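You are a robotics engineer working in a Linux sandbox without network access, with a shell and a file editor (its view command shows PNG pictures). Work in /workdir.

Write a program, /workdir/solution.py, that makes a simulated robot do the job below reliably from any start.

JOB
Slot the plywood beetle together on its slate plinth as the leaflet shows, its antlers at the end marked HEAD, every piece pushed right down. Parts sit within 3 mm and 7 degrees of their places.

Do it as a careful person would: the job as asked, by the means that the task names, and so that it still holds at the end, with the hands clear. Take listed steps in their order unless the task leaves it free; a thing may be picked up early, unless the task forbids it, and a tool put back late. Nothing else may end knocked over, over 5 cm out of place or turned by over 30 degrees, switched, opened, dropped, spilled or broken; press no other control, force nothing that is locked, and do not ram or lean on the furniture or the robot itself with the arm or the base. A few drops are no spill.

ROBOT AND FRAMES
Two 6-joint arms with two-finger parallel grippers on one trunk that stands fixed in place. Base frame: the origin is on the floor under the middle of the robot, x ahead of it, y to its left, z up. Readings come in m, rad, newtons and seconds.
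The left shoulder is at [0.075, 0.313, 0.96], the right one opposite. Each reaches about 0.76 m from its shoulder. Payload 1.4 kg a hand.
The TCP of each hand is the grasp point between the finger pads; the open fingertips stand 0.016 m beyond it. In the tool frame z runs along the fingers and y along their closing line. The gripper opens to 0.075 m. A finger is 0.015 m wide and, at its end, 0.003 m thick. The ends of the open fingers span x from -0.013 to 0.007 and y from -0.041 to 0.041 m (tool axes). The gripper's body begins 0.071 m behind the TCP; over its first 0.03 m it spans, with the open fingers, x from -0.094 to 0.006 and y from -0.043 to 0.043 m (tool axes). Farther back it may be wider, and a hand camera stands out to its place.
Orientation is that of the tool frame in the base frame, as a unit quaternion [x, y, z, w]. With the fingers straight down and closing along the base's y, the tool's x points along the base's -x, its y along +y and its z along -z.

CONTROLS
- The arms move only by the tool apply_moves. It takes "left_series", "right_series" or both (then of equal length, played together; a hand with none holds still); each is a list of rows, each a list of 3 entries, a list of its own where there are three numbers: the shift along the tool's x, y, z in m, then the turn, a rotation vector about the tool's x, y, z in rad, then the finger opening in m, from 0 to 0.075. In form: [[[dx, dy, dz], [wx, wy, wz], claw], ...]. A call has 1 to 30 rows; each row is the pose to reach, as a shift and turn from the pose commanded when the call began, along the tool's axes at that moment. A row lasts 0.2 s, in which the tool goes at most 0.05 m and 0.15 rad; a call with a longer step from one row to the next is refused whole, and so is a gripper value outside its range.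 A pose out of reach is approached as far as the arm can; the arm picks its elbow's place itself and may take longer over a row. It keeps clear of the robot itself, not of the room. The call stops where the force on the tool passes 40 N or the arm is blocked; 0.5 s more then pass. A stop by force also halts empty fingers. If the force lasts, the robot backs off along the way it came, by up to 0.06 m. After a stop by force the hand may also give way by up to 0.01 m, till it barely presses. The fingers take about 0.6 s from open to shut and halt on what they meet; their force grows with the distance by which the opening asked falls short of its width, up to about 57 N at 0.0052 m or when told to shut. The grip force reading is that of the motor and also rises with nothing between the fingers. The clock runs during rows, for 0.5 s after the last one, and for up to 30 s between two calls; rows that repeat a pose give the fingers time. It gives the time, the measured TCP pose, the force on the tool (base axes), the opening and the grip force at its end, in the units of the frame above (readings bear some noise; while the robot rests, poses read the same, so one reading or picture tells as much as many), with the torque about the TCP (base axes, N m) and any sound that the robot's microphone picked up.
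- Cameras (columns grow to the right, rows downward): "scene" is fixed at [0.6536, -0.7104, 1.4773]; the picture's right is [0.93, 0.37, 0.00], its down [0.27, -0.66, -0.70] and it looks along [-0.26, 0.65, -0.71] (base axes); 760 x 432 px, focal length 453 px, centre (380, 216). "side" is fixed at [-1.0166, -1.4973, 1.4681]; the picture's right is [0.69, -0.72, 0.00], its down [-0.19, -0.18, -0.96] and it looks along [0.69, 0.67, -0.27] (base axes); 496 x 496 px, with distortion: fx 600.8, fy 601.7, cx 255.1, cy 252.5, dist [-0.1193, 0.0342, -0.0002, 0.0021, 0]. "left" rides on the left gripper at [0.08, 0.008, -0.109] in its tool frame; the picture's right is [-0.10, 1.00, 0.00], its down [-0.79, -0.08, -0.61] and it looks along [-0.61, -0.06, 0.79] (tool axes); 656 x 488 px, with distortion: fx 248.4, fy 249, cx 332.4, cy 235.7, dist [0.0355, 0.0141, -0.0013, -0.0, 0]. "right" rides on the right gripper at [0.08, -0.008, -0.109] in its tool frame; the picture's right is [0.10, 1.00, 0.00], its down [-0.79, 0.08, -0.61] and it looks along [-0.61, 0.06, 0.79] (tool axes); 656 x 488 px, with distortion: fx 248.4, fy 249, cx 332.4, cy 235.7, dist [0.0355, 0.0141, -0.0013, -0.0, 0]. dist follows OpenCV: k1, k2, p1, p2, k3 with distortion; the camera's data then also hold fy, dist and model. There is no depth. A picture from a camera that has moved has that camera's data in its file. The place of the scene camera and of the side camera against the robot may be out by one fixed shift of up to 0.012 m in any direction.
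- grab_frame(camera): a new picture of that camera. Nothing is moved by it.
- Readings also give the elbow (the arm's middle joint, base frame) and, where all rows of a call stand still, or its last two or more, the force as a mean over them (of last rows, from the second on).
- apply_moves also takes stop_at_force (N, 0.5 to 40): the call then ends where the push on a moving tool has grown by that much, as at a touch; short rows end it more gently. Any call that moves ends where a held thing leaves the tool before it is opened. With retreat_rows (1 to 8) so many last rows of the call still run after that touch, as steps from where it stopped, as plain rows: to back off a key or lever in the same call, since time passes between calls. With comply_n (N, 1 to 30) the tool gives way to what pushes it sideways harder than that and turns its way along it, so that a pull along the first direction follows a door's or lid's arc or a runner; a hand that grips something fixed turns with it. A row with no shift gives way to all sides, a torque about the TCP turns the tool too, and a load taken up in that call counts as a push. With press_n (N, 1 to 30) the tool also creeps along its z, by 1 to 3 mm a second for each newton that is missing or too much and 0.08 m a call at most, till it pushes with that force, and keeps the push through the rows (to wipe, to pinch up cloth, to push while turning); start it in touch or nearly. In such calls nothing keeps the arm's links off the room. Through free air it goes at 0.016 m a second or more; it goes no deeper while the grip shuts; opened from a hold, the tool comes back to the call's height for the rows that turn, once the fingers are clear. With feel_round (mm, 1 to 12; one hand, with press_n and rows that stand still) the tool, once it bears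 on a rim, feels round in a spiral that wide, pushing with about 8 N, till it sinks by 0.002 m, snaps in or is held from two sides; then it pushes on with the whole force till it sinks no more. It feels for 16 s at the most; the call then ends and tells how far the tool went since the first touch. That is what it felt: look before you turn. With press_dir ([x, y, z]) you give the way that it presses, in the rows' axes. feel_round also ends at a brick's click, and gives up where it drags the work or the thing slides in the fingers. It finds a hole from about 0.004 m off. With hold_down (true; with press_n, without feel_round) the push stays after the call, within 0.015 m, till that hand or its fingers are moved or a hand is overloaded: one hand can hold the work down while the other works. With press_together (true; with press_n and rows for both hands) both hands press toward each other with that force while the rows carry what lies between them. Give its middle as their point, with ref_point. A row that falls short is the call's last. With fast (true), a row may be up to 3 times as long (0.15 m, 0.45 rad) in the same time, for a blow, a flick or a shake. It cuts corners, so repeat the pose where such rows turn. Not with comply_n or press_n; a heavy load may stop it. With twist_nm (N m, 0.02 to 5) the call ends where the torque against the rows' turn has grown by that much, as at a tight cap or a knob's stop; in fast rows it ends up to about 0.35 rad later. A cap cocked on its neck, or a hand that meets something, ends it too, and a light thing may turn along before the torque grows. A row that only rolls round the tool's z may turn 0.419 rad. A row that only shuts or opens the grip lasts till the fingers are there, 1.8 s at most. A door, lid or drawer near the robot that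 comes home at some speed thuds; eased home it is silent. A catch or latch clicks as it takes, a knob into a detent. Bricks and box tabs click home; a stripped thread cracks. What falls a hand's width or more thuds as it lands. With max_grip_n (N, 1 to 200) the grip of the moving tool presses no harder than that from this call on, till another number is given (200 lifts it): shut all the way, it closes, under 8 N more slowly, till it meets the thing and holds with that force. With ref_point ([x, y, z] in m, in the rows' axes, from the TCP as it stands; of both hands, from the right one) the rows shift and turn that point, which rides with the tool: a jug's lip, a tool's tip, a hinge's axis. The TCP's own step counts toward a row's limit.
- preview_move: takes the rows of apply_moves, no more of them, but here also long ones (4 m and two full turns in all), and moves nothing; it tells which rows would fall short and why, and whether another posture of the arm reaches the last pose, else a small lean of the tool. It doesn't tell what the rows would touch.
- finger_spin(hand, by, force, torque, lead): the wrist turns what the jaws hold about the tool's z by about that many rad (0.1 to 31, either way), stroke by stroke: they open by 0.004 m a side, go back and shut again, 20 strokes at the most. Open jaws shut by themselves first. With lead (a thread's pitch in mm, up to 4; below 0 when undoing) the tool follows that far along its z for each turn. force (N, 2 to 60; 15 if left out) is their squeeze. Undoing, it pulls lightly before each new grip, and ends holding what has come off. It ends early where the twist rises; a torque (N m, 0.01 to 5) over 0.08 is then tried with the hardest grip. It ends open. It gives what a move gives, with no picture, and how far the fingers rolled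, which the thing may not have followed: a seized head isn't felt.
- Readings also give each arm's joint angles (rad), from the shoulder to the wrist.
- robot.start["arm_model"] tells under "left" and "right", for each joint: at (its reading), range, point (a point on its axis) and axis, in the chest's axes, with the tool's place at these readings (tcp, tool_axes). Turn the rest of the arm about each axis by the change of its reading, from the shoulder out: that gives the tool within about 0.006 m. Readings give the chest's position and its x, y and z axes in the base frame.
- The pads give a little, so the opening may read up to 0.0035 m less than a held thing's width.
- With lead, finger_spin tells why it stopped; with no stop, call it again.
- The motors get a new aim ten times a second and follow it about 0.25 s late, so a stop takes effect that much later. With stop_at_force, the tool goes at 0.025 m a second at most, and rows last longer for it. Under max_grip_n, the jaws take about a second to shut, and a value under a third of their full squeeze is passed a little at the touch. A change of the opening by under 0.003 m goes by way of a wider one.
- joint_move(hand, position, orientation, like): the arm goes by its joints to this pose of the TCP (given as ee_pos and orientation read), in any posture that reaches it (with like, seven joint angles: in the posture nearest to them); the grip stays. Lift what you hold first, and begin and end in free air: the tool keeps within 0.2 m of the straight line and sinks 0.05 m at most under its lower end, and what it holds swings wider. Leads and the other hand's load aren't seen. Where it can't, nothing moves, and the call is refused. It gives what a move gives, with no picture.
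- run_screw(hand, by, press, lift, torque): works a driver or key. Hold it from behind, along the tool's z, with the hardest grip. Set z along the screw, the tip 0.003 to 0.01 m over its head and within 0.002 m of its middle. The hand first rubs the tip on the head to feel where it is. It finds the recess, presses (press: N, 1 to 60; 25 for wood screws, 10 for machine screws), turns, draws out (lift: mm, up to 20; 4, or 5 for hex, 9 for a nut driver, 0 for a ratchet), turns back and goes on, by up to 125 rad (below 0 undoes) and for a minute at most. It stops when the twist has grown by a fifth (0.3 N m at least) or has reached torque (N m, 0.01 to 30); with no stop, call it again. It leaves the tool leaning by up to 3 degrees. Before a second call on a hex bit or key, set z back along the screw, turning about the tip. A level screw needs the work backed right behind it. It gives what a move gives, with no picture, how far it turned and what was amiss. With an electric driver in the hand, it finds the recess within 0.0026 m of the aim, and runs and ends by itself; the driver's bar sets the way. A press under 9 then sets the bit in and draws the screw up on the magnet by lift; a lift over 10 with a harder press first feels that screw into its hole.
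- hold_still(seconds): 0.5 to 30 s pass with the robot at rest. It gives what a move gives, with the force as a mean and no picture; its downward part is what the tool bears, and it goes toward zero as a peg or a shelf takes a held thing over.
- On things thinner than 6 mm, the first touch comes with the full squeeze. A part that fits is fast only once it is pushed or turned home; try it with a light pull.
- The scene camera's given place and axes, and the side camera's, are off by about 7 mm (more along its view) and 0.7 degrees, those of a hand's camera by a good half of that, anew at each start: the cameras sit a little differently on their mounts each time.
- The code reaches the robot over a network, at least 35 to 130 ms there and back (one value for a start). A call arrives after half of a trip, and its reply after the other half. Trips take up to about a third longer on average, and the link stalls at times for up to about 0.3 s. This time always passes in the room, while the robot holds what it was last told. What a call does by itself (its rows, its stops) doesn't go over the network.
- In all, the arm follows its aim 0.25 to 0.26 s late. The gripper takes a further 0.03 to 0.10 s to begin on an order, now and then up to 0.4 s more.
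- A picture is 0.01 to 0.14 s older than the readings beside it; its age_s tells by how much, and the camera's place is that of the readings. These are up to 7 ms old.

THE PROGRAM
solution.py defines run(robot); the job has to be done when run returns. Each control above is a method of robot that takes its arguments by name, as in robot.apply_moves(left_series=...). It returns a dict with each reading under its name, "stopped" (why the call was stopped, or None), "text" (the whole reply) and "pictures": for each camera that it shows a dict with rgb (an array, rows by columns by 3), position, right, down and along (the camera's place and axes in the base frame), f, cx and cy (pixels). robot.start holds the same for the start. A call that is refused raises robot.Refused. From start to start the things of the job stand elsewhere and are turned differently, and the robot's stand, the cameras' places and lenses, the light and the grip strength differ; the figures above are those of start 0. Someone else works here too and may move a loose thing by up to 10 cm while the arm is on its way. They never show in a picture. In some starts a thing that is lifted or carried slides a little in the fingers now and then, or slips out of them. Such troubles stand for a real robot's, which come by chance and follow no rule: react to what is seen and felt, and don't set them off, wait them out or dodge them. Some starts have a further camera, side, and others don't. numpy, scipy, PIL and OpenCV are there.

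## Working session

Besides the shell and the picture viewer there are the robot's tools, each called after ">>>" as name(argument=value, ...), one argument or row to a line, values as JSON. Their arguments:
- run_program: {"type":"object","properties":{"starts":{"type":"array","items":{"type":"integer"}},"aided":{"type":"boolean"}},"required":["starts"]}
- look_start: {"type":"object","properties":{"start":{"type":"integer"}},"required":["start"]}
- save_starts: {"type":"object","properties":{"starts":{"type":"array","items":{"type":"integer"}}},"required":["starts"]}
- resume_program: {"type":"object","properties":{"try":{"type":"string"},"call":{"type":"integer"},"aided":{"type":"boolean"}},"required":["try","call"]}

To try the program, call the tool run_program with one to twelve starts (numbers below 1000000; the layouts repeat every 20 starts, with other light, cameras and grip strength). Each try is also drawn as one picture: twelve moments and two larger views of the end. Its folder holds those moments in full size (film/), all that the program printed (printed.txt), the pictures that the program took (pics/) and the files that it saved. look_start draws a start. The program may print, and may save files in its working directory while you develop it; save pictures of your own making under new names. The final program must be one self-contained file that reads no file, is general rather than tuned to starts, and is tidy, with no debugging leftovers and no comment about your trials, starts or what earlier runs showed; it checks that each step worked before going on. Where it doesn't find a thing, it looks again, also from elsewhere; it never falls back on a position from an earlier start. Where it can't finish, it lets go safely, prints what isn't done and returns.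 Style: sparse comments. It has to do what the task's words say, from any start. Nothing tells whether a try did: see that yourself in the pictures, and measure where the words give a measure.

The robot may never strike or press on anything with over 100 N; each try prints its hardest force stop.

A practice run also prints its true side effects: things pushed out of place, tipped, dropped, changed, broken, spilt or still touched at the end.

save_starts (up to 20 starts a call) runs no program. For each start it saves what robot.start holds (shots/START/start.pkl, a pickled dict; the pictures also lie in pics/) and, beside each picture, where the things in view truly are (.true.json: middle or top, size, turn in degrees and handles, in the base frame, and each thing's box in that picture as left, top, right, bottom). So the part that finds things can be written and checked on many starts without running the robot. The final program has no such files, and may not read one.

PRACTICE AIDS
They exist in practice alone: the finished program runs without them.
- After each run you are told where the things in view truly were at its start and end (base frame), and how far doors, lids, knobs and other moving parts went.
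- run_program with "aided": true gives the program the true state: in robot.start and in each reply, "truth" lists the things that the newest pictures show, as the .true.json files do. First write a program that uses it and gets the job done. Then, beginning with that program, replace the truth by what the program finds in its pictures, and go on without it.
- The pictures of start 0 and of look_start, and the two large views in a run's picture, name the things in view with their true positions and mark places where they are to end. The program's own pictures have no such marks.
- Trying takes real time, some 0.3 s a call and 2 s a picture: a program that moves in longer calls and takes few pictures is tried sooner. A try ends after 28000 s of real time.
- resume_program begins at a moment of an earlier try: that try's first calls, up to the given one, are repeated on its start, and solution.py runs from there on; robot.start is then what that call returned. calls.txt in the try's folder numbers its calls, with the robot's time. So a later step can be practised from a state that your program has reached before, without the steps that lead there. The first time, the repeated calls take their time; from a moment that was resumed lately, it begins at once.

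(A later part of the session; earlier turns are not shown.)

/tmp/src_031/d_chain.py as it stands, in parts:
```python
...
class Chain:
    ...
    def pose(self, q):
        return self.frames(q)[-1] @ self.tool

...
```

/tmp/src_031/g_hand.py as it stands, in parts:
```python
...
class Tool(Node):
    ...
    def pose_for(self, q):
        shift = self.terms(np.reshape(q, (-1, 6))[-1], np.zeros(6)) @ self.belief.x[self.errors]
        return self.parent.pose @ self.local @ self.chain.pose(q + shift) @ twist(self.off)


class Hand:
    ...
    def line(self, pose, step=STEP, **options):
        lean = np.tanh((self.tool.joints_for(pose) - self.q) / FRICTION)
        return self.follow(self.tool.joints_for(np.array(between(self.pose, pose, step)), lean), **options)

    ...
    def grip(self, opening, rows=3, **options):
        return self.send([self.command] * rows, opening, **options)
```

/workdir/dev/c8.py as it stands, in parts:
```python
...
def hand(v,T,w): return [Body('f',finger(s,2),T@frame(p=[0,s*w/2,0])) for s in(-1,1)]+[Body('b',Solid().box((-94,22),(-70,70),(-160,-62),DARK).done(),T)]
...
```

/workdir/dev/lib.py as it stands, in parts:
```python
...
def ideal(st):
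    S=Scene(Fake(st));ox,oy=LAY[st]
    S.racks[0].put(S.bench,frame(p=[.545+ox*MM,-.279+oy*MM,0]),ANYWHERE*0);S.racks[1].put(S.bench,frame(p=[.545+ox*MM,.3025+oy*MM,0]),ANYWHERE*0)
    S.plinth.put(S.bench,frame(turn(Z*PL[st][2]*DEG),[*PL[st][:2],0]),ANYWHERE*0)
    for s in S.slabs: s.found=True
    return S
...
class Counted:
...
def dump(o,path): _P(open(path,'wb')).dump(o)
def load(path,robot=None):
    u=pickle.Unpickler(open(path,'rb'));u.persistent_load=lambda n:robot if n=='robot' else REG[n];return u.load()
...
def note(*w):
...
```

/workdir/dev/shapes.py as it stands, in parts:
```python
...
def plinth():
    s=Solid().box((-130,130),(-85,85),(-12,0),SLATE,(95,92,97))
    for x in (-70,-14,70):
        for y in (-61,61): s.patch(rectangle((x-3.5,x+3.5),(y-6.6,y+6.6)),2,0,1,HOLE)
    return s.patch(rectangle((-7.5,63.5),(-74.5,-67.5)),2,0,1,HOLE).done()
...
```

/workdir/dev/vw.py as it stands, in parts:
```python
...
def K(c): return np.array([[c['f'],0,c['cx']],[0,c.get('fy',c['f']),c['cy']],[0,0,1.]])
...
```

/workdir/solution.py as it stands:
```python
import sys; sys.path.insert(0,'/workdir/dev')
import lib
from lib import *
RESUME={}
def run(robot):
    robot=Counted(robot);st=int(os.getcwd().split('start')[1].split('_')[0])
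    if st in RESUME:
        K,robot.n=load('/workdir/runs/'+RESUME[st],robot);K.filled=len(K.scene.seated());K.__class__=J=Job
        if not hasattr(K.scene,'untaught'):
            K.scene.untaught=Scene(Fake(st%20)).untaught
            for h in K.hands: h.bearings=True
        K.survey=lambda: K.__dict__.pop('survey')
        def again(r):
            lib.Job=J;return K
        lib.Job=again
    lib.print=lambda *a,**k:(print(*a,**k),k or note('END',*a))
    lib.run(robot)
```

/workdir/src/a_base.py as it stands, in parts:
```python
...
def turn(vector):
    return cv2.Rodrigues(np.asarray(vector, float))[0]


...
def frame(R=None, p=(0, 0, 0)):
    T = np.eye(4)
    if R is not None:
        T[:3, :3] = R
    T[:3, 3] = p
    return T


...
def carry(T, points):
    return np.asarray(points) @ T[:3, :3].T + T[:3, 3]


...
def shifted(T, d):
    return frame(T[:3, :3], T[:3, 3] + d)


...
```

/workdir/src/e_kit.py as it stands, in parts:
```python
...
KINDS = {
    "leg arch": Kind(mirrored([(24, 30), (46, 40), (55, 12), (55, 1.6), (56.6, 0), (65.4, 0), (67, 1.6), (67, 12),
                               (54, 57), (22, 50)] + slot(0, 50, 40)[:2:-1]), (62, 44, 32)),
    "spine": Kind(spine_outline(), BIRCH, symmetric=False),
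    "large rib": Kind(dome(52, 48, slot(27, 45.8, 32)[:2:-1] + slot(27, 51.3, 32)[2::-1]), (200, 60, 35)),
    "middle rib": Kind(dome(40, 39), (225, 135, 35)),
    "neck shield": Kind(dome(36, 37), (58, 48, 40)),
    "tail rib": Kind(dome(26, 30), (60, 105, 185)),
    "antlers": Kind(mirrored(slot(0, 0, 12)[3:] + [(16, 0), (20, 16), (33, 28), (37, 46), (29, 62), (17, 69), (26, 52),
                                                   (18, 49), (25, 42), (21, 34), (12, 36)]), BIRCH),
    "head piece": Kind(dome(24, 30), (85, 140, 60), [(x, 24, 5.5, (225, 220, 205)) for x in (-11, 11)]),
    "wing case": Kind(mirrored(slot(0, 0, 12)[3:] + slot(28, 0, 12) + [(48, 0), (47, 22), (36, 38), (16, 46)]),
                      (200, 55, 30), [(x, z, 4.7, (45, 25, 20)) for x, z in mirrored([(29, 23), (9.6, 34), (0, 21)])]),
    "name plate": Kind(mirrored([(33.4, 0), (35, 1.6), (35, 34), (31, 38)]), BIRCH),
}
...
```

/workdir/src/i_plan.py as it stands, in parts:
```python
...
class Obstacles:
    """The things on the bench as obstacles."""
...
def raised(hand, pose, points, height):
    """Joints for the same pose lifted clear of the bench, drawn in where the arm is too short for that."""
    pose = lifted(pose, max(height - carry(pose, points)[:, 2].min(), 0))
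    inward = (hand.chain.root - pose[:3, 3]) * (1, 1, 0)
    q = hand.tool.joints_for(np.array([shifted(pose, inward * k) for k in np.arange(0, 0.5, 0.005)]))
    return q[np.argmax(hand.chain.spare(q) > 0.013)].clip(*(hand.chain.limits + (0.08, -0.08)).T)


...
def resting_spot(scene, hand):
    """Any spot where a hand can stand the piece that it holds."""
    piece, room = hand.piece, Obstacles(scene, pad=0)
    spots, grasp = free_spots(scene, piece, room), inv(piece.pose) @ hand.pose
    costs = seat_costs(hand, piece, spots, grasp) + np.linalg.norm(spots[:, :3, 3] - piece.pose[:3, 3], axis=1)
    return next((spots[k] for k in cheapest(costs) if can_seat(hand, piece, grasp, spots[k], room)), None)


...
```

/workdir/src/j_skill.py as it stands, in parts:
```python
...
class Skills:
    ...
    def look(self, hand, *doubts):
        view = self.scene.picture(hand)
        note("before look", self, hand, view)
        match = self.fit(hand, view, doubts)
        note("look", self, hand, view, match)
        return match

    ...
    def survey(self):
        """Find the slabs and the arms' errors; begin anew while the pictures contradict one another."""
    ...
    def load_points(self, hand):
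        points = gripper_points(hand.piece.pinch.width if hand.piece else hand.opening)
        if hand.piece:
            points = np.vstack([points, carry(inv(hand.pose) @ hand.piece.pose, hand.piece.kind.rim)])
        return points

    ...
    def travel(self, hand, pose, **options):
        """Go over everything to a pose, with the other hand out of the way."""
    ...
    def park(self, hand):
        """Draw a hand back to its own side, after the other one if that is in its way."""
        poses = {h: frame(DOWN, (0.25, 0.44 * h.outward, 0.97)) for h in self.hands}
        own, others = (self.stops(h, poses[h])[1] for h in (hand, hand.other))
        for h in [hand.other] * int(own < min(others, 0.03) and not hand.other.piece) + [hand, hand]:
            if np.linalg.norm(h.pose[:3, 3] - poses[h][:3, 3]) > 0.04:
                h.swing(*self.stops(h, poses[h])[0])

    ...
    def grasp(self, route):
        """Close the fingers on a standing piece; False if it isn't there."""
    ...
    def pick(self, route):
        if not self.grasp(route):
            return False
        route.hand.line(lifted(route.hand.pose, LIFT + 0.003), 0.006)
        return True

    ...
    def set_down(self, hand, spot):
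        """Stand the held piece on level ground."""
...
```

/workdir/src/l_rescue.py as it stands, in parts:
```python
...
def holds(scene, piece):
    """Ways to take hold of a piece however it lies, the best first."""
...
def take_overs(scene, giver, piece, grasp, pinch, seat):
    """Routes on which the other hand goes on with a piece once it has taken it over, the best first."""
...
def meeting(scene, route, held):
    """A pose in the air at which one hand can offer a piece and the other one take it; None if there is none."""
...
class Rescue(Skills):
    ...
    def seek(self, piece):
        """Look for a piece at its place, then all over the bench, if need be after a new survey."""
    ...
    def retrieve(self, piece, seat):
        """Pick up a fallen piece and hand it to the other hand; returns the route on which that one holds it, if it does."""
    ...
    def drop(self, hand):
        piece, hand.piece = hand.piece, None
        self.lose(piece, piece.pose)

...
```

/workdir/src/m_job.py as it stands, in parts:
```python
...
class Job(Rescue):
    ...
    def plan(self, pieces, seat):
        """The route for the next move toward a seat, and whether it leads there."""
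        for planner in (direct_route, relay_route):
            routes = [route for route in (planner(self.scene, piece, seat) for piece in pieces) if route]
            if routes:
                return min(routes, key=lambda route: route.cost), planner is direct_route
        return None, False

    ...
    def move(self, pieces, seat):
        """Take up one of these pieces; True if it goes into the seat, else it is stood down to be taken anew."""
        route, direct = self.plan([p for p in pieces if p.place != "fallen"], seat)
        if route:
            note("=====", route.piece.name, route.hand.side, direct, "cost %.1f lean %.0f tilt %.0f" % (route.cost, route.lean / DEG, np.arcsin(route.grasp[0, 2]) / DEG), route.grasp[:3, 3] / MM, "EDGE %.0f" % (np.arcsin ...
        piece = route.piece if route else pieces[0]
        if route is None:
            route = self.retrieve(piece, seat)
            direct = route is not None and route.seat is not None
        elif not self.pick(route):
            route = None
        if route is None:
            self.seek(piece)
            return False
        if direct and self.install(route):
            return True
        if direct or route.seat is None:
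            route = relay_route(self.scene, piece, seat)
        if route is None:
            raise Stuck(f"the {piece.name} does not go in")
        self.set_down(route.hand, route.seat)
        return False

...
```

```bash
cd /workdir/dev; cat > t2.py <<'EOF'
from lib import *
import lib
lib.LOGF[0]=sys.stdout
S=ideal(16);name='spine'
p=[p for p in S.pieces if p.name==name][0]
T=frame(turn(Z*0.1)@turn(X*np.pi/2),(0.48,0.08,0.743));p.put(S.bench,inv(S.bench.pose)@T,FOUND);p.place='fallen'
seat=[s for n,s in SEATS if n==name][0]
for h in islice(holds(S,p),6):
    R=take_overs(S,h.hand,p,h.grasp,h.pinch,seat)
    print(h.hand.side,h.grasp[:3,3]/MM,len(R),[('%.1f'%r.cost,r.seat is not None,(r.grasp[::2,3]/MM).round(),meeting(S,r,h.grasp) is not None) for r in R[:6]])
EOF
python t2.py
cat > drops.py <<'EOF'
import sys; sys.path.insert(0,'/workdir/dev')
import lib
from lib import *
import traceback
PLAN={316:['tail rib','neck shield','large rib'],307:['middle rib','head piece','antlers'],305:['leg arch','wing case','name plate'],302:['spine','leg arch','wing case']}
def run(robot):
    robot=Counted(robot);st=int(os.getcwd().split('start')[1].split('_')[0])
    K,robot.n=load('/workdir/runs/031_start%d/c00.pkl'%st,robot);S=K.scene;rng=np.random.default_rng(st+int(time.time())%1000)
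    for p in S.pieces: p.kind=KINDS[p.name]
    for name in PLAN.get(st) or rng.choice(list(KINDS),3,replace=False):
        seat=[s for n,s in SEATS if n==name][0];held=None
        try:
            route,_=K.plan([p for p in S.pieces if p.name==name and p.place=='rack'],seat);piece=route.piece;home=piece.pose[:3,3]
            assert K.pick(route)
            for cycle in range(2):
                h=route.hand;f=rng.uniform(0,1);to=home*(1-f)+f*S.plinth.pose[:3,3]
                if np.sign(to[1])!=h.outward: to[1]=np.clip(to[1],-.1,.1)
                goal=h.tool.pose_for(raised(h,shifted(h.pose,(to-piece.pose[:3,3])*(1,1,0)) if cycle==0 else frame(turn(Z*rng.uniform(-1,1))@DOWN,(to[0],to[1],.85)),K.load_points(h),Obstacles(S).top+.03))
                K.travel(h,goal);note('DROP',name,piece.pose[:3,3]/MM)
                h.line(shifted(h.pose,rng.normal(size=3)*(.02,.02,0)),opening=.03,rest=3);K.drop(h)
                route=None
                for attempt in range(3):
                    dump((K,robot.n),'d%03d.pkl'%robot.n)
                    K.seek(piece)
                    tr=[np.array(t['centre'])-carry(piece.pose,[0,0,piece.kind.height*MM/2]) for t in robot.last.get('truth',[])]
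                    note('FOUND',name,piece.place,'call',robot.n,piece.pose[:3,3]/MM,'tilt %.0f'%(np.arccos(abs(piece.pose[2,1]))/DEG),min(tr,key=np.linalg.norm)/MM if tr else '')
                    dump((K,robot.n),'f%03d.pkl'%robot.n)
                    if piece.place=='loose':
                        route=K.plan([piece],seat)[0]
                        route=route if K.pick(route) else None
                    else: route=K.retrieve(piece,seat)
                    if route: break
                note('GOT' if route else 'NOT GOT',name)
                if not route: break
                K.look(route.hand)
            if route:
                spot=resting_spot(S,route.hand);K.set_down(route.hand,spot);note('STOOD',name)
        except Exception as e:
            note('FAIL',name,repr(e),traceback.format_exc()[-700:] if not isinstance(e,Stuck) else '')
            for h in K.hands:
                if h.piece: h.grip(.075);K.drop(h)
                K.park(h)
EOF
cp drops.py ../solution.py
```

```text
left [-33.49  12.    27.2 ] 124 [('1.2', True, array([21., 55.]), True), ('1.2', True, array([20., 56.]), True), ('1.4', True, array([21., 41.]), True), ('1.5', True, array([22., 36.]), True), ('1.6', True, array([38., 55.]), True), ('1.6', True, array([24., 41.]), True)]
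left [-5.05 12.   31.  ] 123 [('4.5', True, array([-42.,  55.]), False), ('4.5', True, array([-44.,  50.]), False), ('4.6', True, array([51., 55.]), False), ('4.6', True, array([49., 50.]), False), ('4.7', True, array([47., 60.]), True), ('4.7', True, array([47., 48.]), True)]
left [-35.52  12.    27.5 ] 118 [('1.6', True, array([38., 55.]), True), ('1.7', True, array([19., 56.]), True), ('1.8', True, array([20., 56.]), True), ('1.9', True, array([22., 60.]), True), ('2.0', True, array([17., 65.]), True), ('2.1', True, array([43., 54.]), True)]
left [-7. 12. 31.] 116 [('4.3', True, array([-45.,  45.]), False), ('4.4', True, array([-44.,  50.]), False), ('4.4', True, array([-42.,  55.]), False), ('4.6', True, array([47., 60.]), True), ('4.7', True, array([45., 56.]), True), ('4.7', True, array([51., 55.]), False)]
left [-35.42  12.    27.2 ] 125 [('1.1', True, array([22., 36.]), True), ('1.2', True, array([20., 56.]), True), ('1.3', True, array([21., 55.]), True), ('1.4', True, array([21., 41.]), True), ('1.6', True, array([38., 55.]), True), ('1.7', True, array([19., 56.]), True)]
left [-37.24  12.    26.9 ] 117 [('0.9', True, array([21., 55.]), True), ('0.9', True, array([22., 36.]), True), ('1.2', True, array([20., 56.]), True), ('1.2', True, array([21., 41.]), True), ('1.5', True, array([15., 60.]), True), ('1.6', True, array([24., 41.]), True)]
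```

```bash
cd /workdir/dev; python - <<'EOF'
s=open('drops.py').read()
s=s.replace("K,robot.n=load('/workdir/runs/031_start%d/c00.pkl'%st,robot);S=K.scene;","K=Job(robot);K.survey();S=K.scene;").replace("    for p in S.pieces: p.kind=KINDS[p.name]\n","")
open('drops.py','w').write(s)
EOF
cp drops.py ../solution.py
```

```text
(no output)
```

>>> run_program(
  starts=[316,305],
  aided=true,
)

```text
start 316: the program ran to its end; ended at 1031 s after 390 calls; force stops 0; side effects: none; picture: runs/032_start316/film.png
truly, at the start (base frame, m): slate plinth middle [0.478, -0.094, 0.746], turned -178.0 degrees; leg arch middle [0.385, -0.275, 0.774], turned -90.0 degrees; leg arch middle [0.455, -0.275, 0.774], turned -90.0 degrees; leg arch middle [0.525, -0.275, 0.774], turned -90.0 degrees; beetle spine middle [0.6, -0.33, 0.778], turned -90.0 degrees; antlers middle [0.605, 0.32, 0.78], turned -90.0 degrees; head piece middle [0.41, 0.32, 0.765], turned -90.0 degrees; neck shield middle [0.54, 0.32, 0.768], turned -90.0 degrees; middle rib middle [0.385, 0.2, 0.769], turned -90.0 degrees; large rib middle [0.495, 0.2, 0.774], turned -90.0 degrees; large rib middle [0.55, 0.2, 0.774], turned -90.0 degrees; large rib middle [0.605, 0.2, 0.774], turned -90.0 degrees; middle rib middle [0.44, 0.2, 0.769], turned -90.0 degrees; tail rib middle [0.475, 0.32, 0.765], turned -90.0 degrees; wing case middle [0.455, -0.41, 0.769], turned -90.0 degrees; wing case middle [0.525, -0.41, 0.769], turned -90.0 degrees
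truly, at the end (base frame, m): slate plinth middle [0.478, -0.094, 0.746], turned -178.0 degrees; leg arch middle [0.385, -0.275, 0.774], turned -90.0 degrees; leg arch middle [0.455, -0.275, 0.774], turned -90.0 degrees; leg arch middle [0.525, -0.275, 0.774], turned -90.0 degrees; beetle spine middle [0.6, -0.33, 0.778], turned -90.0 degrees; antlers middle [0.605, 0.32, 0.78], turned -90.0 degrees; head piece middle [0.41, 0.32, 0.765], turned -90.0 degrees; neck shield middle [0.518, 0.183, 0.756], turned -90.0 degrees; middle rib middle [0.385, 0.2, 0.769], turned -90.0 degrees; large rib middle [0.403, -0.066, 0.78], turned 134.0 degrees; large rib middle [0.55, 0.2, 0.774], turned -90.0 degrees; large rib middle [0.605, 0.2, 0.774], turned -90.0 degrees; middle rib middle [0.44, 0.2, 0.769], turned -90.0 degrees; tail rib middle [0.365, 0.075, 0.759], turned -31.0 degrees; wing case middle [0.455, -0.41, 0.769], turned -90.0 degrees; wing case middle [0.525, -0.41, 0.769], turned -90.0 degrees

start 305: the program ran to its end; ended at 1140 s after 403 calls; force stops 0; side effects: none; picture: runs/032_start305/film.png
truly, at the start (base frame, m): slate plinth middle [0.495, -0.029, 0.746], turned -113.0 degrees; leg arch middle [0.385, -0.275, 0.774], turned -90.0 degrees; leg arch middle [0.455, -0.275, 0.774], turned -90.0 degrees; leg arch middle [0.525, -0.275, 0.774], turned -90.0 degrees; beetle spine middle [0.6, -0.33, 0.778], turned -90.0 degrees; antlers middle [0.605, 0.32, 0.78], turned -90.0 degrees; head piece middle [0.41, 0.32, 0.765], turned -90.0 degrees; neck shield middle [0.54, 0.32, 0.768], turned -90.0 degrees; middle rib middle [0.385, 0.2, 0.769], turned -90.0 degrees; large rib middle [0.495, 0.2, 0.774], turned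 -90.0 degrees; large rib middle [0.55, 0.2, 0.774], turned -90.0 degrees; large rib middle [0.605, 0.2, 0.774], turned -90.0 degrees; middle rib middle [0.44, 0.2, 0.769], turned -90.0 degrees; tail rib middle [0.475, 0.32, 0.765], turned -90.0 degrees; wing case middle [0.455, -0.41, 0.769], turned -90.0 degrees; wing case middle [0.525, -0.41, 0.769], turned -90.0 degrees
truly, at the end (base frame, m): slate plinth middle [0.495, -0.029, 0.746], turned -113.0 degrees; leg arch middle [0.459, -0.128, 0.78], turned 164.0 degrees; leg arch middle [0.455, -0.275, 0.774], turned -90.0 degrees; leg arch middle [0.525, -0.275, 0.774], turned -90.0 degrees; beetle spine middle [0.6, -0.33, 0.778], turned -90.0 degrees; antlers middle [0.605, 0.32, 0.78], turned -90.0 degrees; head piece middle [0.41, 0.32, 0.765], turned -90.0 degrees; neck shield middle [0.54, 0.32, 0.768], turned -90.0 degrees; middle rib middle [0.385, 0.2, 0.769], turned -90.0 degrees; large rib middle [0.495, 0.2, 0.774], turned -90.0 degrees; large rib middle [0.55, 0.2, 0.774], turned -90.0 degrees; large rib middle [0.605, 0.2, 0.774], turned -90.0 degrees; middle rib middle [0.44, 0.2, 0.769], turned -90.0 degrees; tail rib middle [0.475, 0.32, 0.765], turned -90.0 degrees; wing case middle [0.492, -0.273, 0.755], turned -94.0 degrees; wing case middle [0.525, -0.41, 0.769], turned -90.0 degrees
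```

```bash
cd /workdir; cut -c1-330 runs/032_start316/log.txt | grep -v survey | head -150
```

```text
 103 refit tail rib 3.1 0.40 [ 0.1  0.   0.  -3.2 -0.   0.4]
 103 LOOK 1 l close_on 0.55/1084 tail rib 0.34/52
 108 grasp miss [-1.1 -0.5  0.5] [0. 0. 0. 0. 0. 0.]
 111 in [-1.3 -0.4 -0.4] [-0.1 -0.2  2.2]
 115 width 0.005 0.006
 136 DROP tail rib [463.6 102.3 839.9]
 138 !! apply_moves 32 heard: thud
 139 watch 4.8 [ 1.1 -1.4  1.8  0.8 -0.3 -1.5]
 152 TRACE 2 tail rib
 154 trace 29 0.59 761 [479.43 101.03 747.15] 1|
 167 watch 5.2 [ 1.1 -1.4  1.8  0.8 -0.3 -1.5]
 180 TRACE 3 tail rib
 181 trace 28 0.58 756 [480.01 100.89 746.55] 1|
 181 FOUND tail rib fallen call 46 [462.4 102.2 746.4] tilt 1 [ 7.7 -8.9 -3.6]
 183 hold left 50.87935673375969 [   -0.     12.     11.1  1030.6  1452.8 -1452.8] [ 0.  0. 30.]
 196 LOOK 4 l close_on 0.53/1124
 200 grasp miss [-1.4  1.4 -0.8] [0. 0. 0. 0. 0. 0.]
 204 in [-1.8  1.9  0.7] [0.9 0.8 3.1]
 208 width 0.0497 0.05087935673375969
 233 LOOK 5 l hand_over 0.56/1499 held 0.68/105 [  0.3  -0.8   0.1 -11.3 -22.8  -8.7] true [ 8.  -8.7 -1.8]
 235 hand over 1.0 True [   6.     0.    34.     0.  3141.6    0. ] [ 398.2  100.5  911.6  700.6 -343.7  106.2]
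 251 LOOK 6 l hand_over 0.51/954 held 0.61/108 [  0.3  -0.7   0.1  -8.8 -25.3  -9.7] leg arch 0.28/47 true [ 7.7 -8.3 -1.7]
 264 LOOK 7 r hand_over 0.49/806 held 0.46/23 [  0.3  -1.1   0.3 -12.9 -25.3  -9.3] plinth 0.34/165 true [ 7.6 -8.2 -1.3]
 271 LOOK 8 r close_on 0.49/925 held 0.58/46 [  0.4  -1.2   0.3 -15.9 -25.9 -10.3] true [ 7.4 -8.3 -0.9]
 277 grasp miss [-2.3 -0.7 -1.3] [0. 0. 0. 0. 0. 0.]
 279 in [-0.  -1.5 -2.2] [-4.1 -3.5 -0.6]
 284 width 0.005 0.006
 303 GOT tail rib
 307 LOOK 9 r run 0.49/1071 held 0.55/43 [ 0.5 -0.2 -1.3  1.2 -2.5  2. ] plinth 0.35/173 true [ 6.7 -9.2 -1.1]
 313 DROP tail rib [400.3  41.3 843.2]
 315 !! apply_moves 78 heard: thud
 316 watch 3.9 [-0.2 -0.8  0.8  1.4 -0.1 -0.3]
 328 TRACE 10 tail rib
 330 trace 24 0.57 831 [412.88   2.33 755.08] 22|
 340 watch 1.8 [-0.6 -0.9  1.2  0.7 -0.2  0.7]
 345 watch 3.9 [ 0.3 -1.5  2.1  0.4  0.2  1.7]
 358 TRACE 11 tail rib
 360 trace 31 0.52 794 [412.09   3.34 754.56] 20|
 360 FOUND tail rib fallen call 90 [424.7  15.1 750.6] tilt 20 [ 4.7 -9.4 -1.9]
 362 hold left 50.87935673375969 [   -0.     12.     11.1  1030.6  1452.8 -1452.8] [ 0.  0. 30.]
 380 LOOK 12 l close_on 0.52/865
 384 grasp miss [ 1.4 -0.7  0.9] [0. 0. 0. 0. 0. 0.]
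 386 in [0.2 1.  0.9] [-3.   3.8  2. ]
 389 width 0.0497 0.05087935673375969
 400 LOOK 13 l hand_over 0.55/1017 held 0.66/104 [  0.2   0.7  -0.    8.1 -19.6  22.5] true [ 4.7 -9.6 -1.1]
 401 hand over 1.0 True [   6.     0.    34.     0.  3141.6    0. ] [ 347.7   78.5  933.3  688.8 -492.4  347.3]
 417 LOOK 14 l hand_over 0.52/894 held 0.61/105 [  0.2   0.8  -0.1   9.8 -23.   18.9] leg arch 0.32/52 true [ 6.5 -7.7 -1.8]
 428 LOOK 15 r hand_over 0.51/740 held 0.55/29 [  0.2   0.7  -0.    6.5 -23.6  18. ] true [ 6.5 -6.7 -1.1]
 433 LOOK 16 r close_on 0.51/879 held 0.57/50 [  0.2   0.7  -0.    6.2 -23.4  18.5] true [ 6.5 -6.8 -1.3]
 438 grasp miss [-1.2 -1.2 -1.3] [0. 0. 0. 0. 0. 0.]
 440 in [-1.3 -2.3 -1.5] [-1.9 -3.6 -1.1]
 444 width 0.005 0.006
 459 GOT tail rib
 461 LOOK 17 r run 0.49/966 held 0.55/45 [ 0.5 -0.2 -0.9  0.7 -2.9  1.9] true [ 5.9 -8.8 -1.4]
 475 watch 4.2 [ 0.1 -1.2  1.4  0.9 -0.6  1.2]
 484 LOOK 18 l observe 0.52/1098 held 0.60/30 [  0.9  -0.2   0.4   0.8 -11.9   1.8] true [ 6.1 -7.3 -1.2]
 487 LOOK 19 r observe 0.44/946 held 0.52/47 [  0.4  -0.3  -0.3   1.5 -15.    2.6] true [ 6.1 -7.  -1.7]
 493 grasp miss [ 0.7 -0.3  0.8] [0. 0. 0. 0. 0. 0.]
 495 set down [-0.3  0.6 -0.5 -0.8 -0.1 -0.8] [-0.2 -0.8  3.9]
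 502 LOOK 20 l set_down 0.53/1089
 502 STOOD tail rib
 512 refit neck shield -0.1 0.40 [-0.2 -0.   0.   0.4  0.1 -0.4]
 512 LOOK 21 l close_on 0.49/1728 rack 0.27/52
 516 grasp miss [ 0.2 -1.6  0.8] [0. 0. 0. 0. 0. 0.]
 518 in [-1.9 -1.5 -1. ] [-5.1 -2.7  1.8]
 521 width 0.005 0.006
 542 DROP neck shield [509.8 186.6 845.1]
 543 watch 2.5 [-0.2 -1.   1.3  0.8 -0.1  0.9]
 547 watch 4.4 [ 0.8 -0.8  0.9  1.6  0.1 -1.7]
 559 TRACE 22 neck shield
 561 trace -18 0.12 1237 [509.08 191.12 751.3 ] 3|
 571 watch 4.6 [ 1.1 -0.9  1.4  0.6 -0.5 -1.3]
 586 TRACE 23 neck shield
 588 trace -12 0.13 921 [509.4  188.76 751.82] 9|
 599 watch 2.0 [ 0.2 -1.2  1.7  0.5  0.1  0.1]
 604 watch 4.3 [ 1.  -0.8  1.   0.5 -0.  -1.5]
 615 TRACE 24 neck shield
 619 trace -4 0.16 252 [438.47 206.14 771.83] 87| -7 0.13 250 [384.7  203.42 773.12] 61| -2 0.25 247 [441.44 195.65 773.13] 89| -4 0.23 243 [437.18 199.53 782.09] 88| -6 0.21 239 [389.65 197.51 775.51] 87| -8 0.15 238 [440.63 197.53 773.96] 84| -5 0.18 238 [438.55 193.21 778.06] 86| 4 0.36 237 [392.23 195.28 768.81] 79|
 629 watch 2.5 [-0.2 -1.4  2.   0.3  0.2  0.2]
 633 watch 6.2 [ 0.7 -1.2  1.6  0.5  0.   1. ]
 643 TRACE 25 neck shield
 648 trace -18 0.06 621 [438.73 192.84 756.52] 18| -22 0.07 613 [421.08 192.08 761.1 ] 19| -25 0.06 609 [435.86 192.59 759.52] 12| -23 0.07 548 [434.88 197.05 764.54] 16| -22 0.04 540 [406.34 198.14 753.26] 3|
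 658 watch 2.2 [ 0.6 -1.2  1.9 -0.2 -0.2  1.4]
 663 watch 3.8 [-0.2 -0.6  0.6  1.1 -0.6 -1.5]
 676 TRACE 26 neck shield
 680 trace -4 0.10 214 [520.79 167.37 762.83] 18| -1 0.08 209 [512.31 186.06 755.64] 9| -2 0.09 204 [515.58 177.85 759.43] 18| -2 0.08 201 [518.49 178.54 761.5 ] 27| -2 0.10 198 [508.55 170.35 769.76] 30| -4 0.11 198 [515.3  156.16 780.74] 60| -2 0.07 197 [519.99 170.79 768.84] 39| -3 0.03 197 [501.02 181.91 757.51] 26|
 688 watch 2.4 [ 0.2 -1.2  1.8  0.4  0.5  0.4]
 693 watch 4.0 [-0.5 -0.8  0.9  1.2 -0.3 -1. ]
 706 TRACE 27 neck shield
 710 trace -1 0.14 447 [505.37 179.1  766.7 ] 34| -3 0.07 433 [523.29 180.46 761.66] 14| 0 0.11 411 [509.91 189.22 766.16] 22| 1 0.17 407 [510.28 177.9  766.61] 37| -2 0.10 401 [501.85 189.36 765.67] 29| -7 0.08 400 [530.6  179.54 758.45] 27| -5 0.09 399 [534.14 172.58 761.24] 20| -3 0.06 399 [517.2  181.54 757.16] 9|
 718 watch 2.4 [ 0.2 -1.1  1.5  0.8  0.1 -0.3]
 722 watch 5.0 [-1.1 -1.   1.5  0.4  0.4  1.8]
 736 TRACE 28 neck shield
 739 trace -0 0.12 366 [505.08 182.98 765.56] 40| 1 0.09 352 [509.55 193.11 761.41] 38| 1 0.15 342 [503.45 174.58 768.28] 53| 0 0.07 342 [512.15 193.14 761.1 ] 34| 3 0.22 337 [506.36 172.9  770.48] 41| 4 0.27 335 [505.48 162.22 775.12] 89| -2 0.15 334 [501.9  172.99 769.64] 39| -1 0.11 327 [508.26 190.3  756.41] 29|
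 747 watch 2.1 [-0.5 -1.2  1.6  0.3  0.1 -0.2]
 753 watch 5.4 [ 0.6 -1.4  2.2 -0.1  0.   1.5]
 763 TRACE 29 neck shield
 767 trace 2 0.28 544 [514.43 179.4  759.17] 18| 4 0.25 538 [520.38 182.87 759.16] 19| 3 0.24 518 [515.   181.14 756.71] 11| 4 0.27 509 [518.26 187.87 761.64] 18| -4 0.24 508 [519.9  185.14 765.41] 19| -7 0.17 500 [518.6  187.36 761.57] 16|
 776 watch 2.4 [-0.2 -0.5  0.5  1.5 -0.4  1.1]
 780 watch 7.0 [-0.8 -0.6  0.8  0.3 -0.4 -1.3]
 796 TRACE 30 neck shield
 800 trace -5 0.23 301 [ 426.68 -182.75  766.61] 68| -6 0.24 296 [ 418.8  -181.12  764.28] 76| -2 0.27 295 [ 439.61 -181.4   775.25] 69| -5 0.23 293 [ 423.92 -182.19  770.01] 79| -5 0.03 292 [ 433.14 -180.95  745.79] 1| -3 0.25 291 [ 429.02 -183.75  775.59] 77| -19 0.09 281 [ 439.73 -183.47  758.81] 19| -17 0.10 280 [ 435.17 -17
 815 watch 2.3 [ 0.6 -1.1  1.5  1.2 -0.6  1.5]
 821 watch 3.1 [-0.5 -0.8  1.1  0.5 -0.5  0.4]
 833 TRACE 31 neck shield
 838 trace -7 0.09 128 [ 466.24 -253.61  765.25] 36| -5 0.04 114 [ 467.47 -257.75  767.52] 76| -3 0.10 113 [ 465.94 -395.17  782.88] 77| -2 0.10 112 [ 463.56 -390.69  782.43] 76| -2 0.07 109 [ 470.83 -409.92  773.77] 88| -0 0.17 103 [ 473.47 -280.    776.49] 81| -2 0.07 102 [ 468.03 -397.91  781.41] 59| -4 0.04 101 [ 456.65 -388
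 951 watch 2.6 [-0.2 -1.   1.3  0.8 -0.1  0.9]
 956 watch 4.6 [ 0.8 -0.8  0.9  1.6  0.1 -1.7]
 971 TRACE 32 neck shield
 974 trace -24 0.10 1236 [509.37 193.41 761.26] 13|
 985 watch 4.4 [ 1.1 -0.9  1.4  0.6 -0.5 -1.3]
 999 TRACE 33 neck shield
1002 trace -7 0.22 884 [508.64 187.03 753.37] 7|
1014 watch 2.2 [ 0.1 -1.5  2.1  0.2 -0.2  0.6]
1018 watch 4.4 [ 0.7 -0.5  0.7  0.4  0.6 -1.6]
1036 TRACE 34 neck shield
1042 trace -15 0.13 642 [505.9  214.95 759.13] 6| -15 0.09 641 [507.47 205.12 766.14] 47| -14 0.09 630 [509.41 201.36 769.04] 6| -11 0.07 623 [508.44 199.27 764.91] 25| -18 0.13 620 [511.4  198.63 771.76] 36| -14 0.11 619 [507.87 202.98 762.95] 33| -13 0.11 616 [503.21 209.05 753.77] 11| -13 0.13 609 [498.55 204.39 754.6 ] 13|
1056 watch 2.2 [ 0.5 -1.1  1.6  0.3  0.3 -1. ]
1062 watch 3.5 [-0.4 -1.   1.3  1.3 -0.2 -1.1]
1074 TRACE 35 neck shield
1077 trace -5 0.07 599 [499.82 178.42 761.08] 26| -4 0.10 586 [510.5  181.99 759.73] 6| -2 0.15 584 [518.55 160.02 752.8 ] 33| -4 0.10 578 [517.16 174.79 759.84] 18| -5 0.07 576 [514.92 160.65 762.63] 36| -4 0.08 576 [509.02 182.45 760.4 ] 14| -10 0.14 560 [503.26 176.54 762.47] 15|
1084 watch 1.9 [ 0.2 -1.1  1.5  0.5  0.2 -0.8]
1087 watch 3.4 [-0.6 -0.9  1.2  0.9 -0.2 -1.3]
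1100 TRACE 36 neck shield
1104 trace -0 0.12 268 [511.81 157.84 755.45] 17| -1 0.09 250 [502.57 151.03 758.2 ] 7| -1 0.10 249 [502.44 166.17 757.17] 18| 1 0.09 242 [503.51 151.62 757.56] 26| 1 0.10 235 [504.76 136.63 763.05] 8| 0 0.14 234 [508.52 138.31 760.84] 25| -1 0.07 232 [504.3  165.   760.39] 17| 0 0.07 231 [514.65 167.29 764.68] 15|
1114 watch 2.4 [ 0.2 -1.1  1.5  0.8  0.1 -0.3]
1119 watch 5.0 [-1.1 -1.   1.5  0.4  0.4  1.8]
1132 TRACE 37 neck shield
1136 trace 1 0.16 385 [504.06 179.18 766.73] 40| 0 0.00 375 [510.65 192.69 764.32] 28| -1 0.07 358 [505.98 188.52 759.19] 23| 0 0.11 352 [511.   188.93 763.19] 28| 3 0.25 346 [498.61 163.67 774.36] 69| 1 0.10 337 [510.96 191.15 761.07] 44| 2 0.17 335 [501.03 170.1  771.66] 61| 0 0.14 335 [503.37 186.84 764.76] 33|
1146 watch 2.4 [-0.2 -0.5  0.5  1.5 -0.4  1.1]
1151 watch 6.5 [-0.8 -0.5  0.4  0.9 -0.5 -1.6]
1162 TRACE 38 neck shield
1166 trace 0 0.00 408 [ 394.17 -186.61  745.14] 5| 2 0.16 397 [ 398.6  -170.98  746.46] 5| -3 0.24 393 [ 404.07 -183.63  765.9 ] 64| -4 0.02 383 [ 419.71 -186.67  746.18] 1| 2 0.16 381 [ 421.46 -170.73  744.68] 2| -4 0.23 378 [ 404.73 -180.93  768.44] 71| -7 0.19 372 [ 415.31 -180.64  768.14] 77| -9 0.19 371 [ 394.25 -181.04  76
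1166 FAIL neck shield Stuck('the neck shield is not to be found') 
1195 LOOK 39 l close_on 0.53/1569
1199 grasp miss [-1.5  1.1 -0.8] [0. 0. 0. 0. 0. 0.]
1204 in [4.6 0.8 2.7] [-1.6  1.6  4.9]
1208 grasp miss [-0.6  0.2  0.4] [0. 0. 0. 0. 0. 0.]
1209 in [-0.8  0.5  0.9] [0.  0.1 2.5]
1213 width 0.005 0.006
1225 DROP large rib [472.9 -53.2 836.5]
1231 watch 2.1 [ 0.4 -1.   1.4  0.7  0.2 -0.7]
1236 watch 3.7 [-0.3 -0.6  0.7  1.4 -0.6 -1.3]
1247 TRACE 40 large rib
1252 trace -9 0.26 666 [475.65 -57.13 774.93] 84| -10 0.27 577 [475.13 -50.18 781.17] 84| -10 0.24 572 [474.64 -42.36 790.42] 86| -31 0.16 555 [475.94 -75.56 780.33] 83| -28 0.18 542 [476.18 -55.18 783.57] 84| -26 0.17 513 [476.41 -64.99 776.76] 84| -7 0.26 512 [474.55 -36.71 788.64] 85| 3 0.30 488 [474.45 -53.68 789.99] 87|
1264 watch 1.4 [ 0.6 -1.2  1.6  0.5  0.1 -0.4]
1268 watch 4.3 [-0.3 -1.5  2.1  0.  -0.5 -0.7]
1280 TRACE 41 large rib
1284 trace 103 0.67 1821 [472.47 -53.45 778.18] 90| 107 0.67 1540 [472.49 -56.79 778.17] 90| -36 0.16 1377 [487.11 -48.35 764.18] 5| -33 0.20 1349 [478.87 -59.41 779.76] 62| -45 0.13 1330 [486.68 -74.61 768.05] 27|
1284 FOUND large rib loose call 325 [472.5 -55.  754.4] tilt 90 [ 2.5 -9.9 -2.4]
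```

```bash
cd /workdir; grep -v "survey\|watch\|grasp miss" runs/032_start316/log.txt | sed -n '/FOUND large/,$p' | cut -c1-170 | head -40; echo; grep -v "survey\|watch\|grasp miss\|LOOK" runs/032_start305/log.txt | cut -c1-150
```

```text
1284 FOUND large rib loose call 325 [472.5 -55.  754.4] tilt 90 [ 2.5 -9.9 -2.4]
1296 LOOK 42 r close_on 0.47/431
1301 in [-1.1  0.2  0.2] [-1.8 -1.   1.9]
1305 width 0.005 0.006
1308 GOT large rib
1311 LOOK 43 r run 0.47/396 held 0.52/109 [ 1.1 -0.3 -0.2 -4.4 -0.2  8.9] true [ 3.1 -9.2 -2.7]
1325 DROP large rib [394.  -12.9 855.2]
1327 !! apply_moves 337 right hand out of reach, approached as far as the arm can: row 1 (row 1: joint 4 at its end (1 is at the shoul heard: thud
1343 TRACE 44 large rib
1344 refit plinth -5.4 0.19 [ 0.2 -0.2  0.  -0.1  0.2  3.1]
1346 trace 73 0.62 2516 [395.32 -31.52 757.42] 0|
1346 FOUND large rib fallen call 344 [384.  -10.5 757.4] tilt 0 [ 3.  -7.9 -2.4]
1349 hold left 54.4528489291773 [  -12.4    12.     26.2   291.   2071.9 -2071.9] [ 0.  0. 30.]
1371 LOOK 45 l close_on 0.57/1388
1381 in [ 0.4 -0.3  1.4] [ 5.1 -4.6  3.7]
1384 width 0.0536 0.0544528489291773
1392 LOOK 46 l hand_over 0.57/1904 held 0.69/167 [  3.2  -0.2   0.9 -23.1 -82.9  -0.4] true [ 3.4 -8.2 -2.3]
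1394 hand over 0.7 True [   22.      0.     36.2    -0.  -2932.2    -0. ] [ 366.5    6.   931.5  840.4 -638.6   95.9]
1407 LOOK 47 l hand_over 0.57/1141 held 0.60/170 [  3.2  -0.3   0.9 -23.2 -83.7  -0.5] true [ 3.8 -6.5 -2.7]
1416 LOOK 48 r hand_over 0.48/910 held 0.43/82 [  3.1  -0.    0.9 -18.8 -82.9  -2.2] true [ 4.2 -7.3 -2.9]
1423 LOOK 49 r close_on 0.51/903 held 0.54/118 [  3.1   0.    0.9 -17.4 -82.8  -1.5] true [ 4.1 -7.6 -3.1]
1431 in [-0.7 -2.4 -2.3] [-2.7 -2.6  0.1]
1435 width 0.0054 0.006
1449 GOT large rib
1453 LOOK 50 r run 0.52/948 held 0.48/151 [ 0.3 -0.2  0.3 -1.  -1.9  8.4] true [ 4.1 -7.3 -3.2]
1481 LOOK 51 l observe 0.50/684 held 0.63/72 [ 0.7 -0.2 -0.1 -1.   0.9  7.9] true [ 2.5 -9.5 -3.2]
1484 LOOK 52 r observe 0.42/552 held 0.59/152 [ 0.1 -0.3  0.  -2.1  2.8  9.4] plinth 0.28/265 true [ 2.5 -8.9 -3.1]
1495 set down [ 0.5  1.7  0.5 -0.8  0.3  0.6] [1.9 1.4 2.6]
1505 LOOK 53 l set_down 0.48/717 leg arch 0.35/41
1505 STOOD large rib

  90 in [-0.6 -0.3 -0.1] [ 0.  -0.7  2.1]
  94 width 0.0056 0.006
 107 DROP leg arch [463.2 -64.3 849. ]
 110 !! apply_moves 29 heard: thud
 126 TRACE 2 leg arch
 130 trace -24 0.22 748 [463.36 -59.05 799.8 ] 88| -6 0.14 659 [544.9  165.54 756.61] 4| -53 0.14 654 [472.88 -71.21 786.68] 89| -7 0.18 654 [543.88 1
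 156 TRACE 3 leg arch
 160 trace 110 0.63 693 [463.1  -65.12 789.71] 90| 31 0.38 575 [463.2  -68.79 801.06] 89| 18 0.36 550 [463.02 -50.91 794.46] 88| 37 0.46 491 [463.15 -
 186 TRACE 4 leg arch
 190 trace 71 0.50 1211 [468.18 -63.32 787.34] 90| 138 0.62 973 [460.74 -63.13 789.53] 90| -32 0.17 894 [473.18 -68.47 777.53] 36| -27 0.21 800 [465.7
 190 FOUND leg arch loose call 49 [460.8 -63.3 755.1] tilt 90 [10.2 -8.7 -3.6]
 216 in [-0.8 -0.4  0.4] [ 0.5 -0.2  2.2]
 221 width 0.0053 0.006
 224 GOT leg arch
 242 DROP leg arch [ 430.7 -138.6  860.4]
 261 TRACE 7 leg arch
 266 trace -15 0.24 584 [ 411.59 -143.13  792.63] 90| 90 0.57 539 [ 411.8  -141.42  783.26] 90| -36 0.18 530 [ 395.92 -140.57  799.48] 78| -31 0.17 48
 295 TRACE 8 leg arch
 299 trace 119 0.59 1814 [ 411.86 -142.64  783.23] 90| -38 0.18 991 [ 415.42 -138.96  794.85] 76| -38 0.19 965 [ 413.1  -149.77  789.68] 14| -16 0.23 
 299 FOUND leg arch loose call 75 [ 415.  -142.6  748.8] tilt 90 [ 6.7 -7.4 -2.1]
 318 in [-1.4 -0.6  0.3] [-1.1 -0.2  2.6]
 324 width 0.0056 0.006
 328 GOT leg arch
 373 set down [ 2.6 -0.7  0.6  2.4 -2.5  2.2] [1.8 0.1 5.8]
 381 STOOD leg arch
 389 refit wing case 0.9 0.37 [-0.   0.  -0.   0.3  0.  -0. ]
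 395 in [0.8 0.6 0.5] [-0.1 -0.8  1.7]
 399 width 0.0053 0.006
 407 DROP wing case [ 463.6 -258.4  843.7]
 409 !! apply_moves 108 heard: thud
 430 TRACE 15 wing case
 433 trace -16 0.20 373 [ 464.81 -259.34  754.83] 6| -18 0.19 317 [ 457.64 -242.8   772.26] 76| -21 0.14 310 [ 462.18 -252.68  754.39] 8| -16 0.19 289
 455 TRACE 16 wing case
 458 trace -22 0.14 344 [ 462.85 -244.33  750.67] 6| -20 0.15 327 [ 462.53 -269.58  753.32] 14| -25 0.13 311 [ 467.62 -257.85  766.07] 60| -22 0.16 26
 480 TRACE 17 wing case
 484 trace -30 0.06 541 [ 571.66 -283.6   759.07] 12| -12 0.21 512 [ 605.45 -283.77  750.24] 14| -29 0.08 510 [ 592.59 -277.49  769.17] 8| -30 0.07 50
 510 TRACE 18 wing case
 513 trace 38 0.57 862 [ 487.   -260.72  758.24] 15| 16 0.42 857 [ 481.78 -246.56  766.55] 17| -12 0.22 836 [ 486.27 -253.28  756.81] 16| -3 0.28 790 
 537 TRACE 19 wing case
 541 trace -27 0.17 583 [ 464.31 -260.63  753.82] 3| -33 0.16 507 [ 461.5  -257.05  767.73] 46| -27 0.16 485 [ 462.73 -248.26  759.28] 42| -47 0.11 47
 565 TRACE 20 wing case
 567 trace -6 0.19 226 [563.79 152.31 761.84] 6| -1 0.19 224 [571.63 159.79 753.97] 5| -3 0.21 211 [572.45 154.32 755.94] 12| -3 0.21 183 [561.49 152.
 589 TRACE 21 wing case
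 592 trace -14 0.15 278 [366.13 200.95 767.69] 10| -15 0.11 268 [367.75 200.17 768.01] 46| -20 0.12 262 [366.06 188.74 772.32] 36| -13 0.16 261 [366.5
 620 TRACE 22 wing case
 624 trace -50 0.05 466 [396.69 209.08 761.51] 6| -57 0.06 415 [378.94 208.24 761.8 ] 12| -47 0.07 413 [398.46 200.48 762.85] 12| -44 0.07 389 [396.61
 655 TRACE 23 wing case
 659 trace -17 0.11 147 [377.03 200.81 755.18] 13| -5 0.19 90 [630.59 207.43 775.22] 70| -3 0.25 75 [629.4  227.51 770.27] 31| 0 0.10 72 [559.89 116.3
 773 TRACE 24 wing case
 776 trace -24 0.14 863 [ 467.35 -261.92  752.25] 18| -21 0.20 837 [ 474.4  -261.99  755.41] 7| -38 0.13 755 [ 469.08 -250.74  759.01] 16| -19 0.14 75
 801 TRACE 25 wing case
 804 trace -45 0.09 943 [ 479.17 -257.04  756.82] 6| 85 0.61 937 [ 487.56 -262.67  757.26] 15|
 804 FOUND wing case fallen call 214 [ 466.8 -261.6  751.5] tilt 15 [  3.1 -10.3  -2.6]
 805 FAIL wing case Stuck('the wing case lies where it cannot be picked up') 
 834 in [-1.   0.1  0.6] [-0.4 -1.1  2.4]
 836 width 0.0053 0.006
 843 DROP name plate [ 402.2 -332.5  845. ]
 855 TRACE 27 name plate
 859 trace 0 0.29 299 [ 419.59 -415.37  754.  ] 13| 0 0.29 292 [ 420.27 -414.59  753.29] 10| -10 0.20 243 [ 414.37 -417.28  753.52] 14| -8 0.20 216 [ 
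 883 TRACE 28 name plate
 886 trace -15 0.20 154 [ 491.44 -324.67  785.03] 46| 7 0.41 150 [ 495.51 -329.63  782.4 ] 48| 9 0.31 143 [ 442.7  -296.49  771.79] 70| 6 0.40 139 [ 4
 922 TRACE 29 name plate
 926 trace 0 0.00 404 [ 580.53 -322.68  795.86] 71| 2 0.10 386 [ 583.25 -323.29  797.26] 84| 3 0.13 374 [ 581.58 -273.9   790.37] 70| 4 0.15 346 [ 555
 958 TRACE 30 name plate
 961 trace -9 0.19 275 [ 579.29 -375.06  810.13] 88| 2 0.36 254 [ 593.44 -345.12  794.5 ] 84| -8 0.19 221 [ 576.51 -322.81  813.63] 83| -0 0.29 201 [ 
 992 TRACE 31 name plate
 995 trace -13 0.14 321 [ 483.84 -275.98  780.94] 30| 3 0.27 317 [ 491.28 -284.18  769.6 ] 29| 4 0.29 312 [ 493.42 -281.56  767.47] 35| -2 0.25 293 [ 
1025 TRACE 32 name plate
1030 trace -3 0.32 266 [ 571.78 -242.88  773.51] 64| -3 0.31 262 [ 572.01 -248.64  773.1 ] 62| -13 0.28 259 [ 565.13 -247.28  781.93] 61| -13 0.26 256
1064 TRACE 33 name plate
1069 trace 2 0.32 312 [ 578.28 -324.78  799.25] 52| -14 0.27 273 [ 576.3  -307.01  796.91] 79| -3 0.28 270 [ 588.27 -310.62  789.89] 58| -2 0.18 264 [
1090 TRACE 34 name plate
1095 trace -17 0.31 368 [ 582.19 -316.83  795.3 ] 60| -28 0.21 335 [ 584.89 -351.48  792.68] 62| -11 0.16 304 [ 591.07 -328.63  791.43] 62| 8 0.41 301
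1116 TRACE 35 name plate
1120 trace -8 0.26 334 [ 587.02 -300.03  788.86] 65| 5 0.38 330 [ 581.3  -294.47  792.63] 80| -25 0.11 322 [ 584.75 -323.96  802.53] 59| -1 0.18 314 [
1140 TRACE 36 name plate
1144 trace -6 0.17 137 [392.94 205.72 781.7 ] 82| -1 0.27 137 [377.75 200.76 785.92] 88| 4 0.34 137 [381.68 208.22 773.35] 88| 1 0.27 136 [378.81 201.
1170 TRACE 37 name plate
1174 trace -6 0.23 85 [339.58 132.39 805.82] 45| -1 0.28 84 [382.23 217.12 769.93] 47| -13 0.20 82 [339.2  134.29 805.3 ] 36| 0 0.00 78 [578.07 337.48
1193 TRACE 38 name plate
1197 trace 35 0.68 122 [ 377.97 -215.83  789.59] 85| -5 0.05 119 [ 576.84 -395.41  801.5 ] 83| -8 0.13 118 [383.59 273.79 751.56] 3| -2 0.27 118 [449.
1222 TRACE 39 name plate
1227 trace -0 0.15 424 [ 567.08 -284.38  796.64] 81| -2 0.16 411 [ 587.9  -273.45  787.89] 66| -4 0.21 404 [ 565.89 -297.88  801.33] 52| 1 0.27 354 [ 
1250 TRACE 40 name plate
1253 trace 5 0.39 304 [ 589.97 -382.3   790.15] 77| 2 0.27 292 [ 590.88 -362.85  793.72] 77| -10 0.18 264 [ 591.72 -384.08  801.94] 80| -12 0.12 254 [
1282 TRACE 41 name plate
1286 trace -14 0.15 208 [423.43 278.89 750.91] 5| -20 0.13 202 [428.04 277.87 754.02] 17| -13 0.15 192 [425.46 278.48 752.73] 10| -20 0.12 186 [425.31
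1317 TRACE 42 name plate
1320 trace -13 0.11 248 [417.12 280.88 748.58] 8| -16 0.10 248 [418.77 281.1  747.14] 6|
1440 TRACE 43 name plate
1445 trace -1 0.12 219 [ 582.69 -350.13  803.42] 57| 4 0.19 218 [ 588.97 -373.76  797.15] 88| -14 0.27 167 [ 420.61 -410.33  749.07] 11| -2 0.27 160 [
1473 TRACE 44 name plate
1478 trace 9 0.42 409 [ 583.38 -379.98  793.09] 84| 4 0.27 403 [ 593.27 -399.92  785.94] 76| -5 0.23 401 [ 582.31 -382.14  792.72] 63| 10 0.40 379 [ 5
1506 TRACE 45 name plate
1509 trace -0 0.11 284 [ 483.22 -353.59  777.44] 45| -1 0.11 284 [ 486.32 -361.28  771.88] 39| 0 0.22 280 [ 482.43 -351.79  778.46] 39| 3 0.21 275 [ 4
1530 TRACE 46 name plate
1534 trace 2 0.42 370 [ 580.92 -372.09  796.51] 76| 2 0.29 322 [ 582.6  -364.12  796.59] 70| 7 0.42 299 [ 594.2  -378.5   789.31] 81| -11 0.16 290 [ 5
1534 FOUND name plate fallen call 400 [ 591.2 -375.2  771.3] tilt 81 [  5.7  48.8 -11.7]
1534 FAIL name plate Stuck('the name plate lies where it cannot be picked up') 
```

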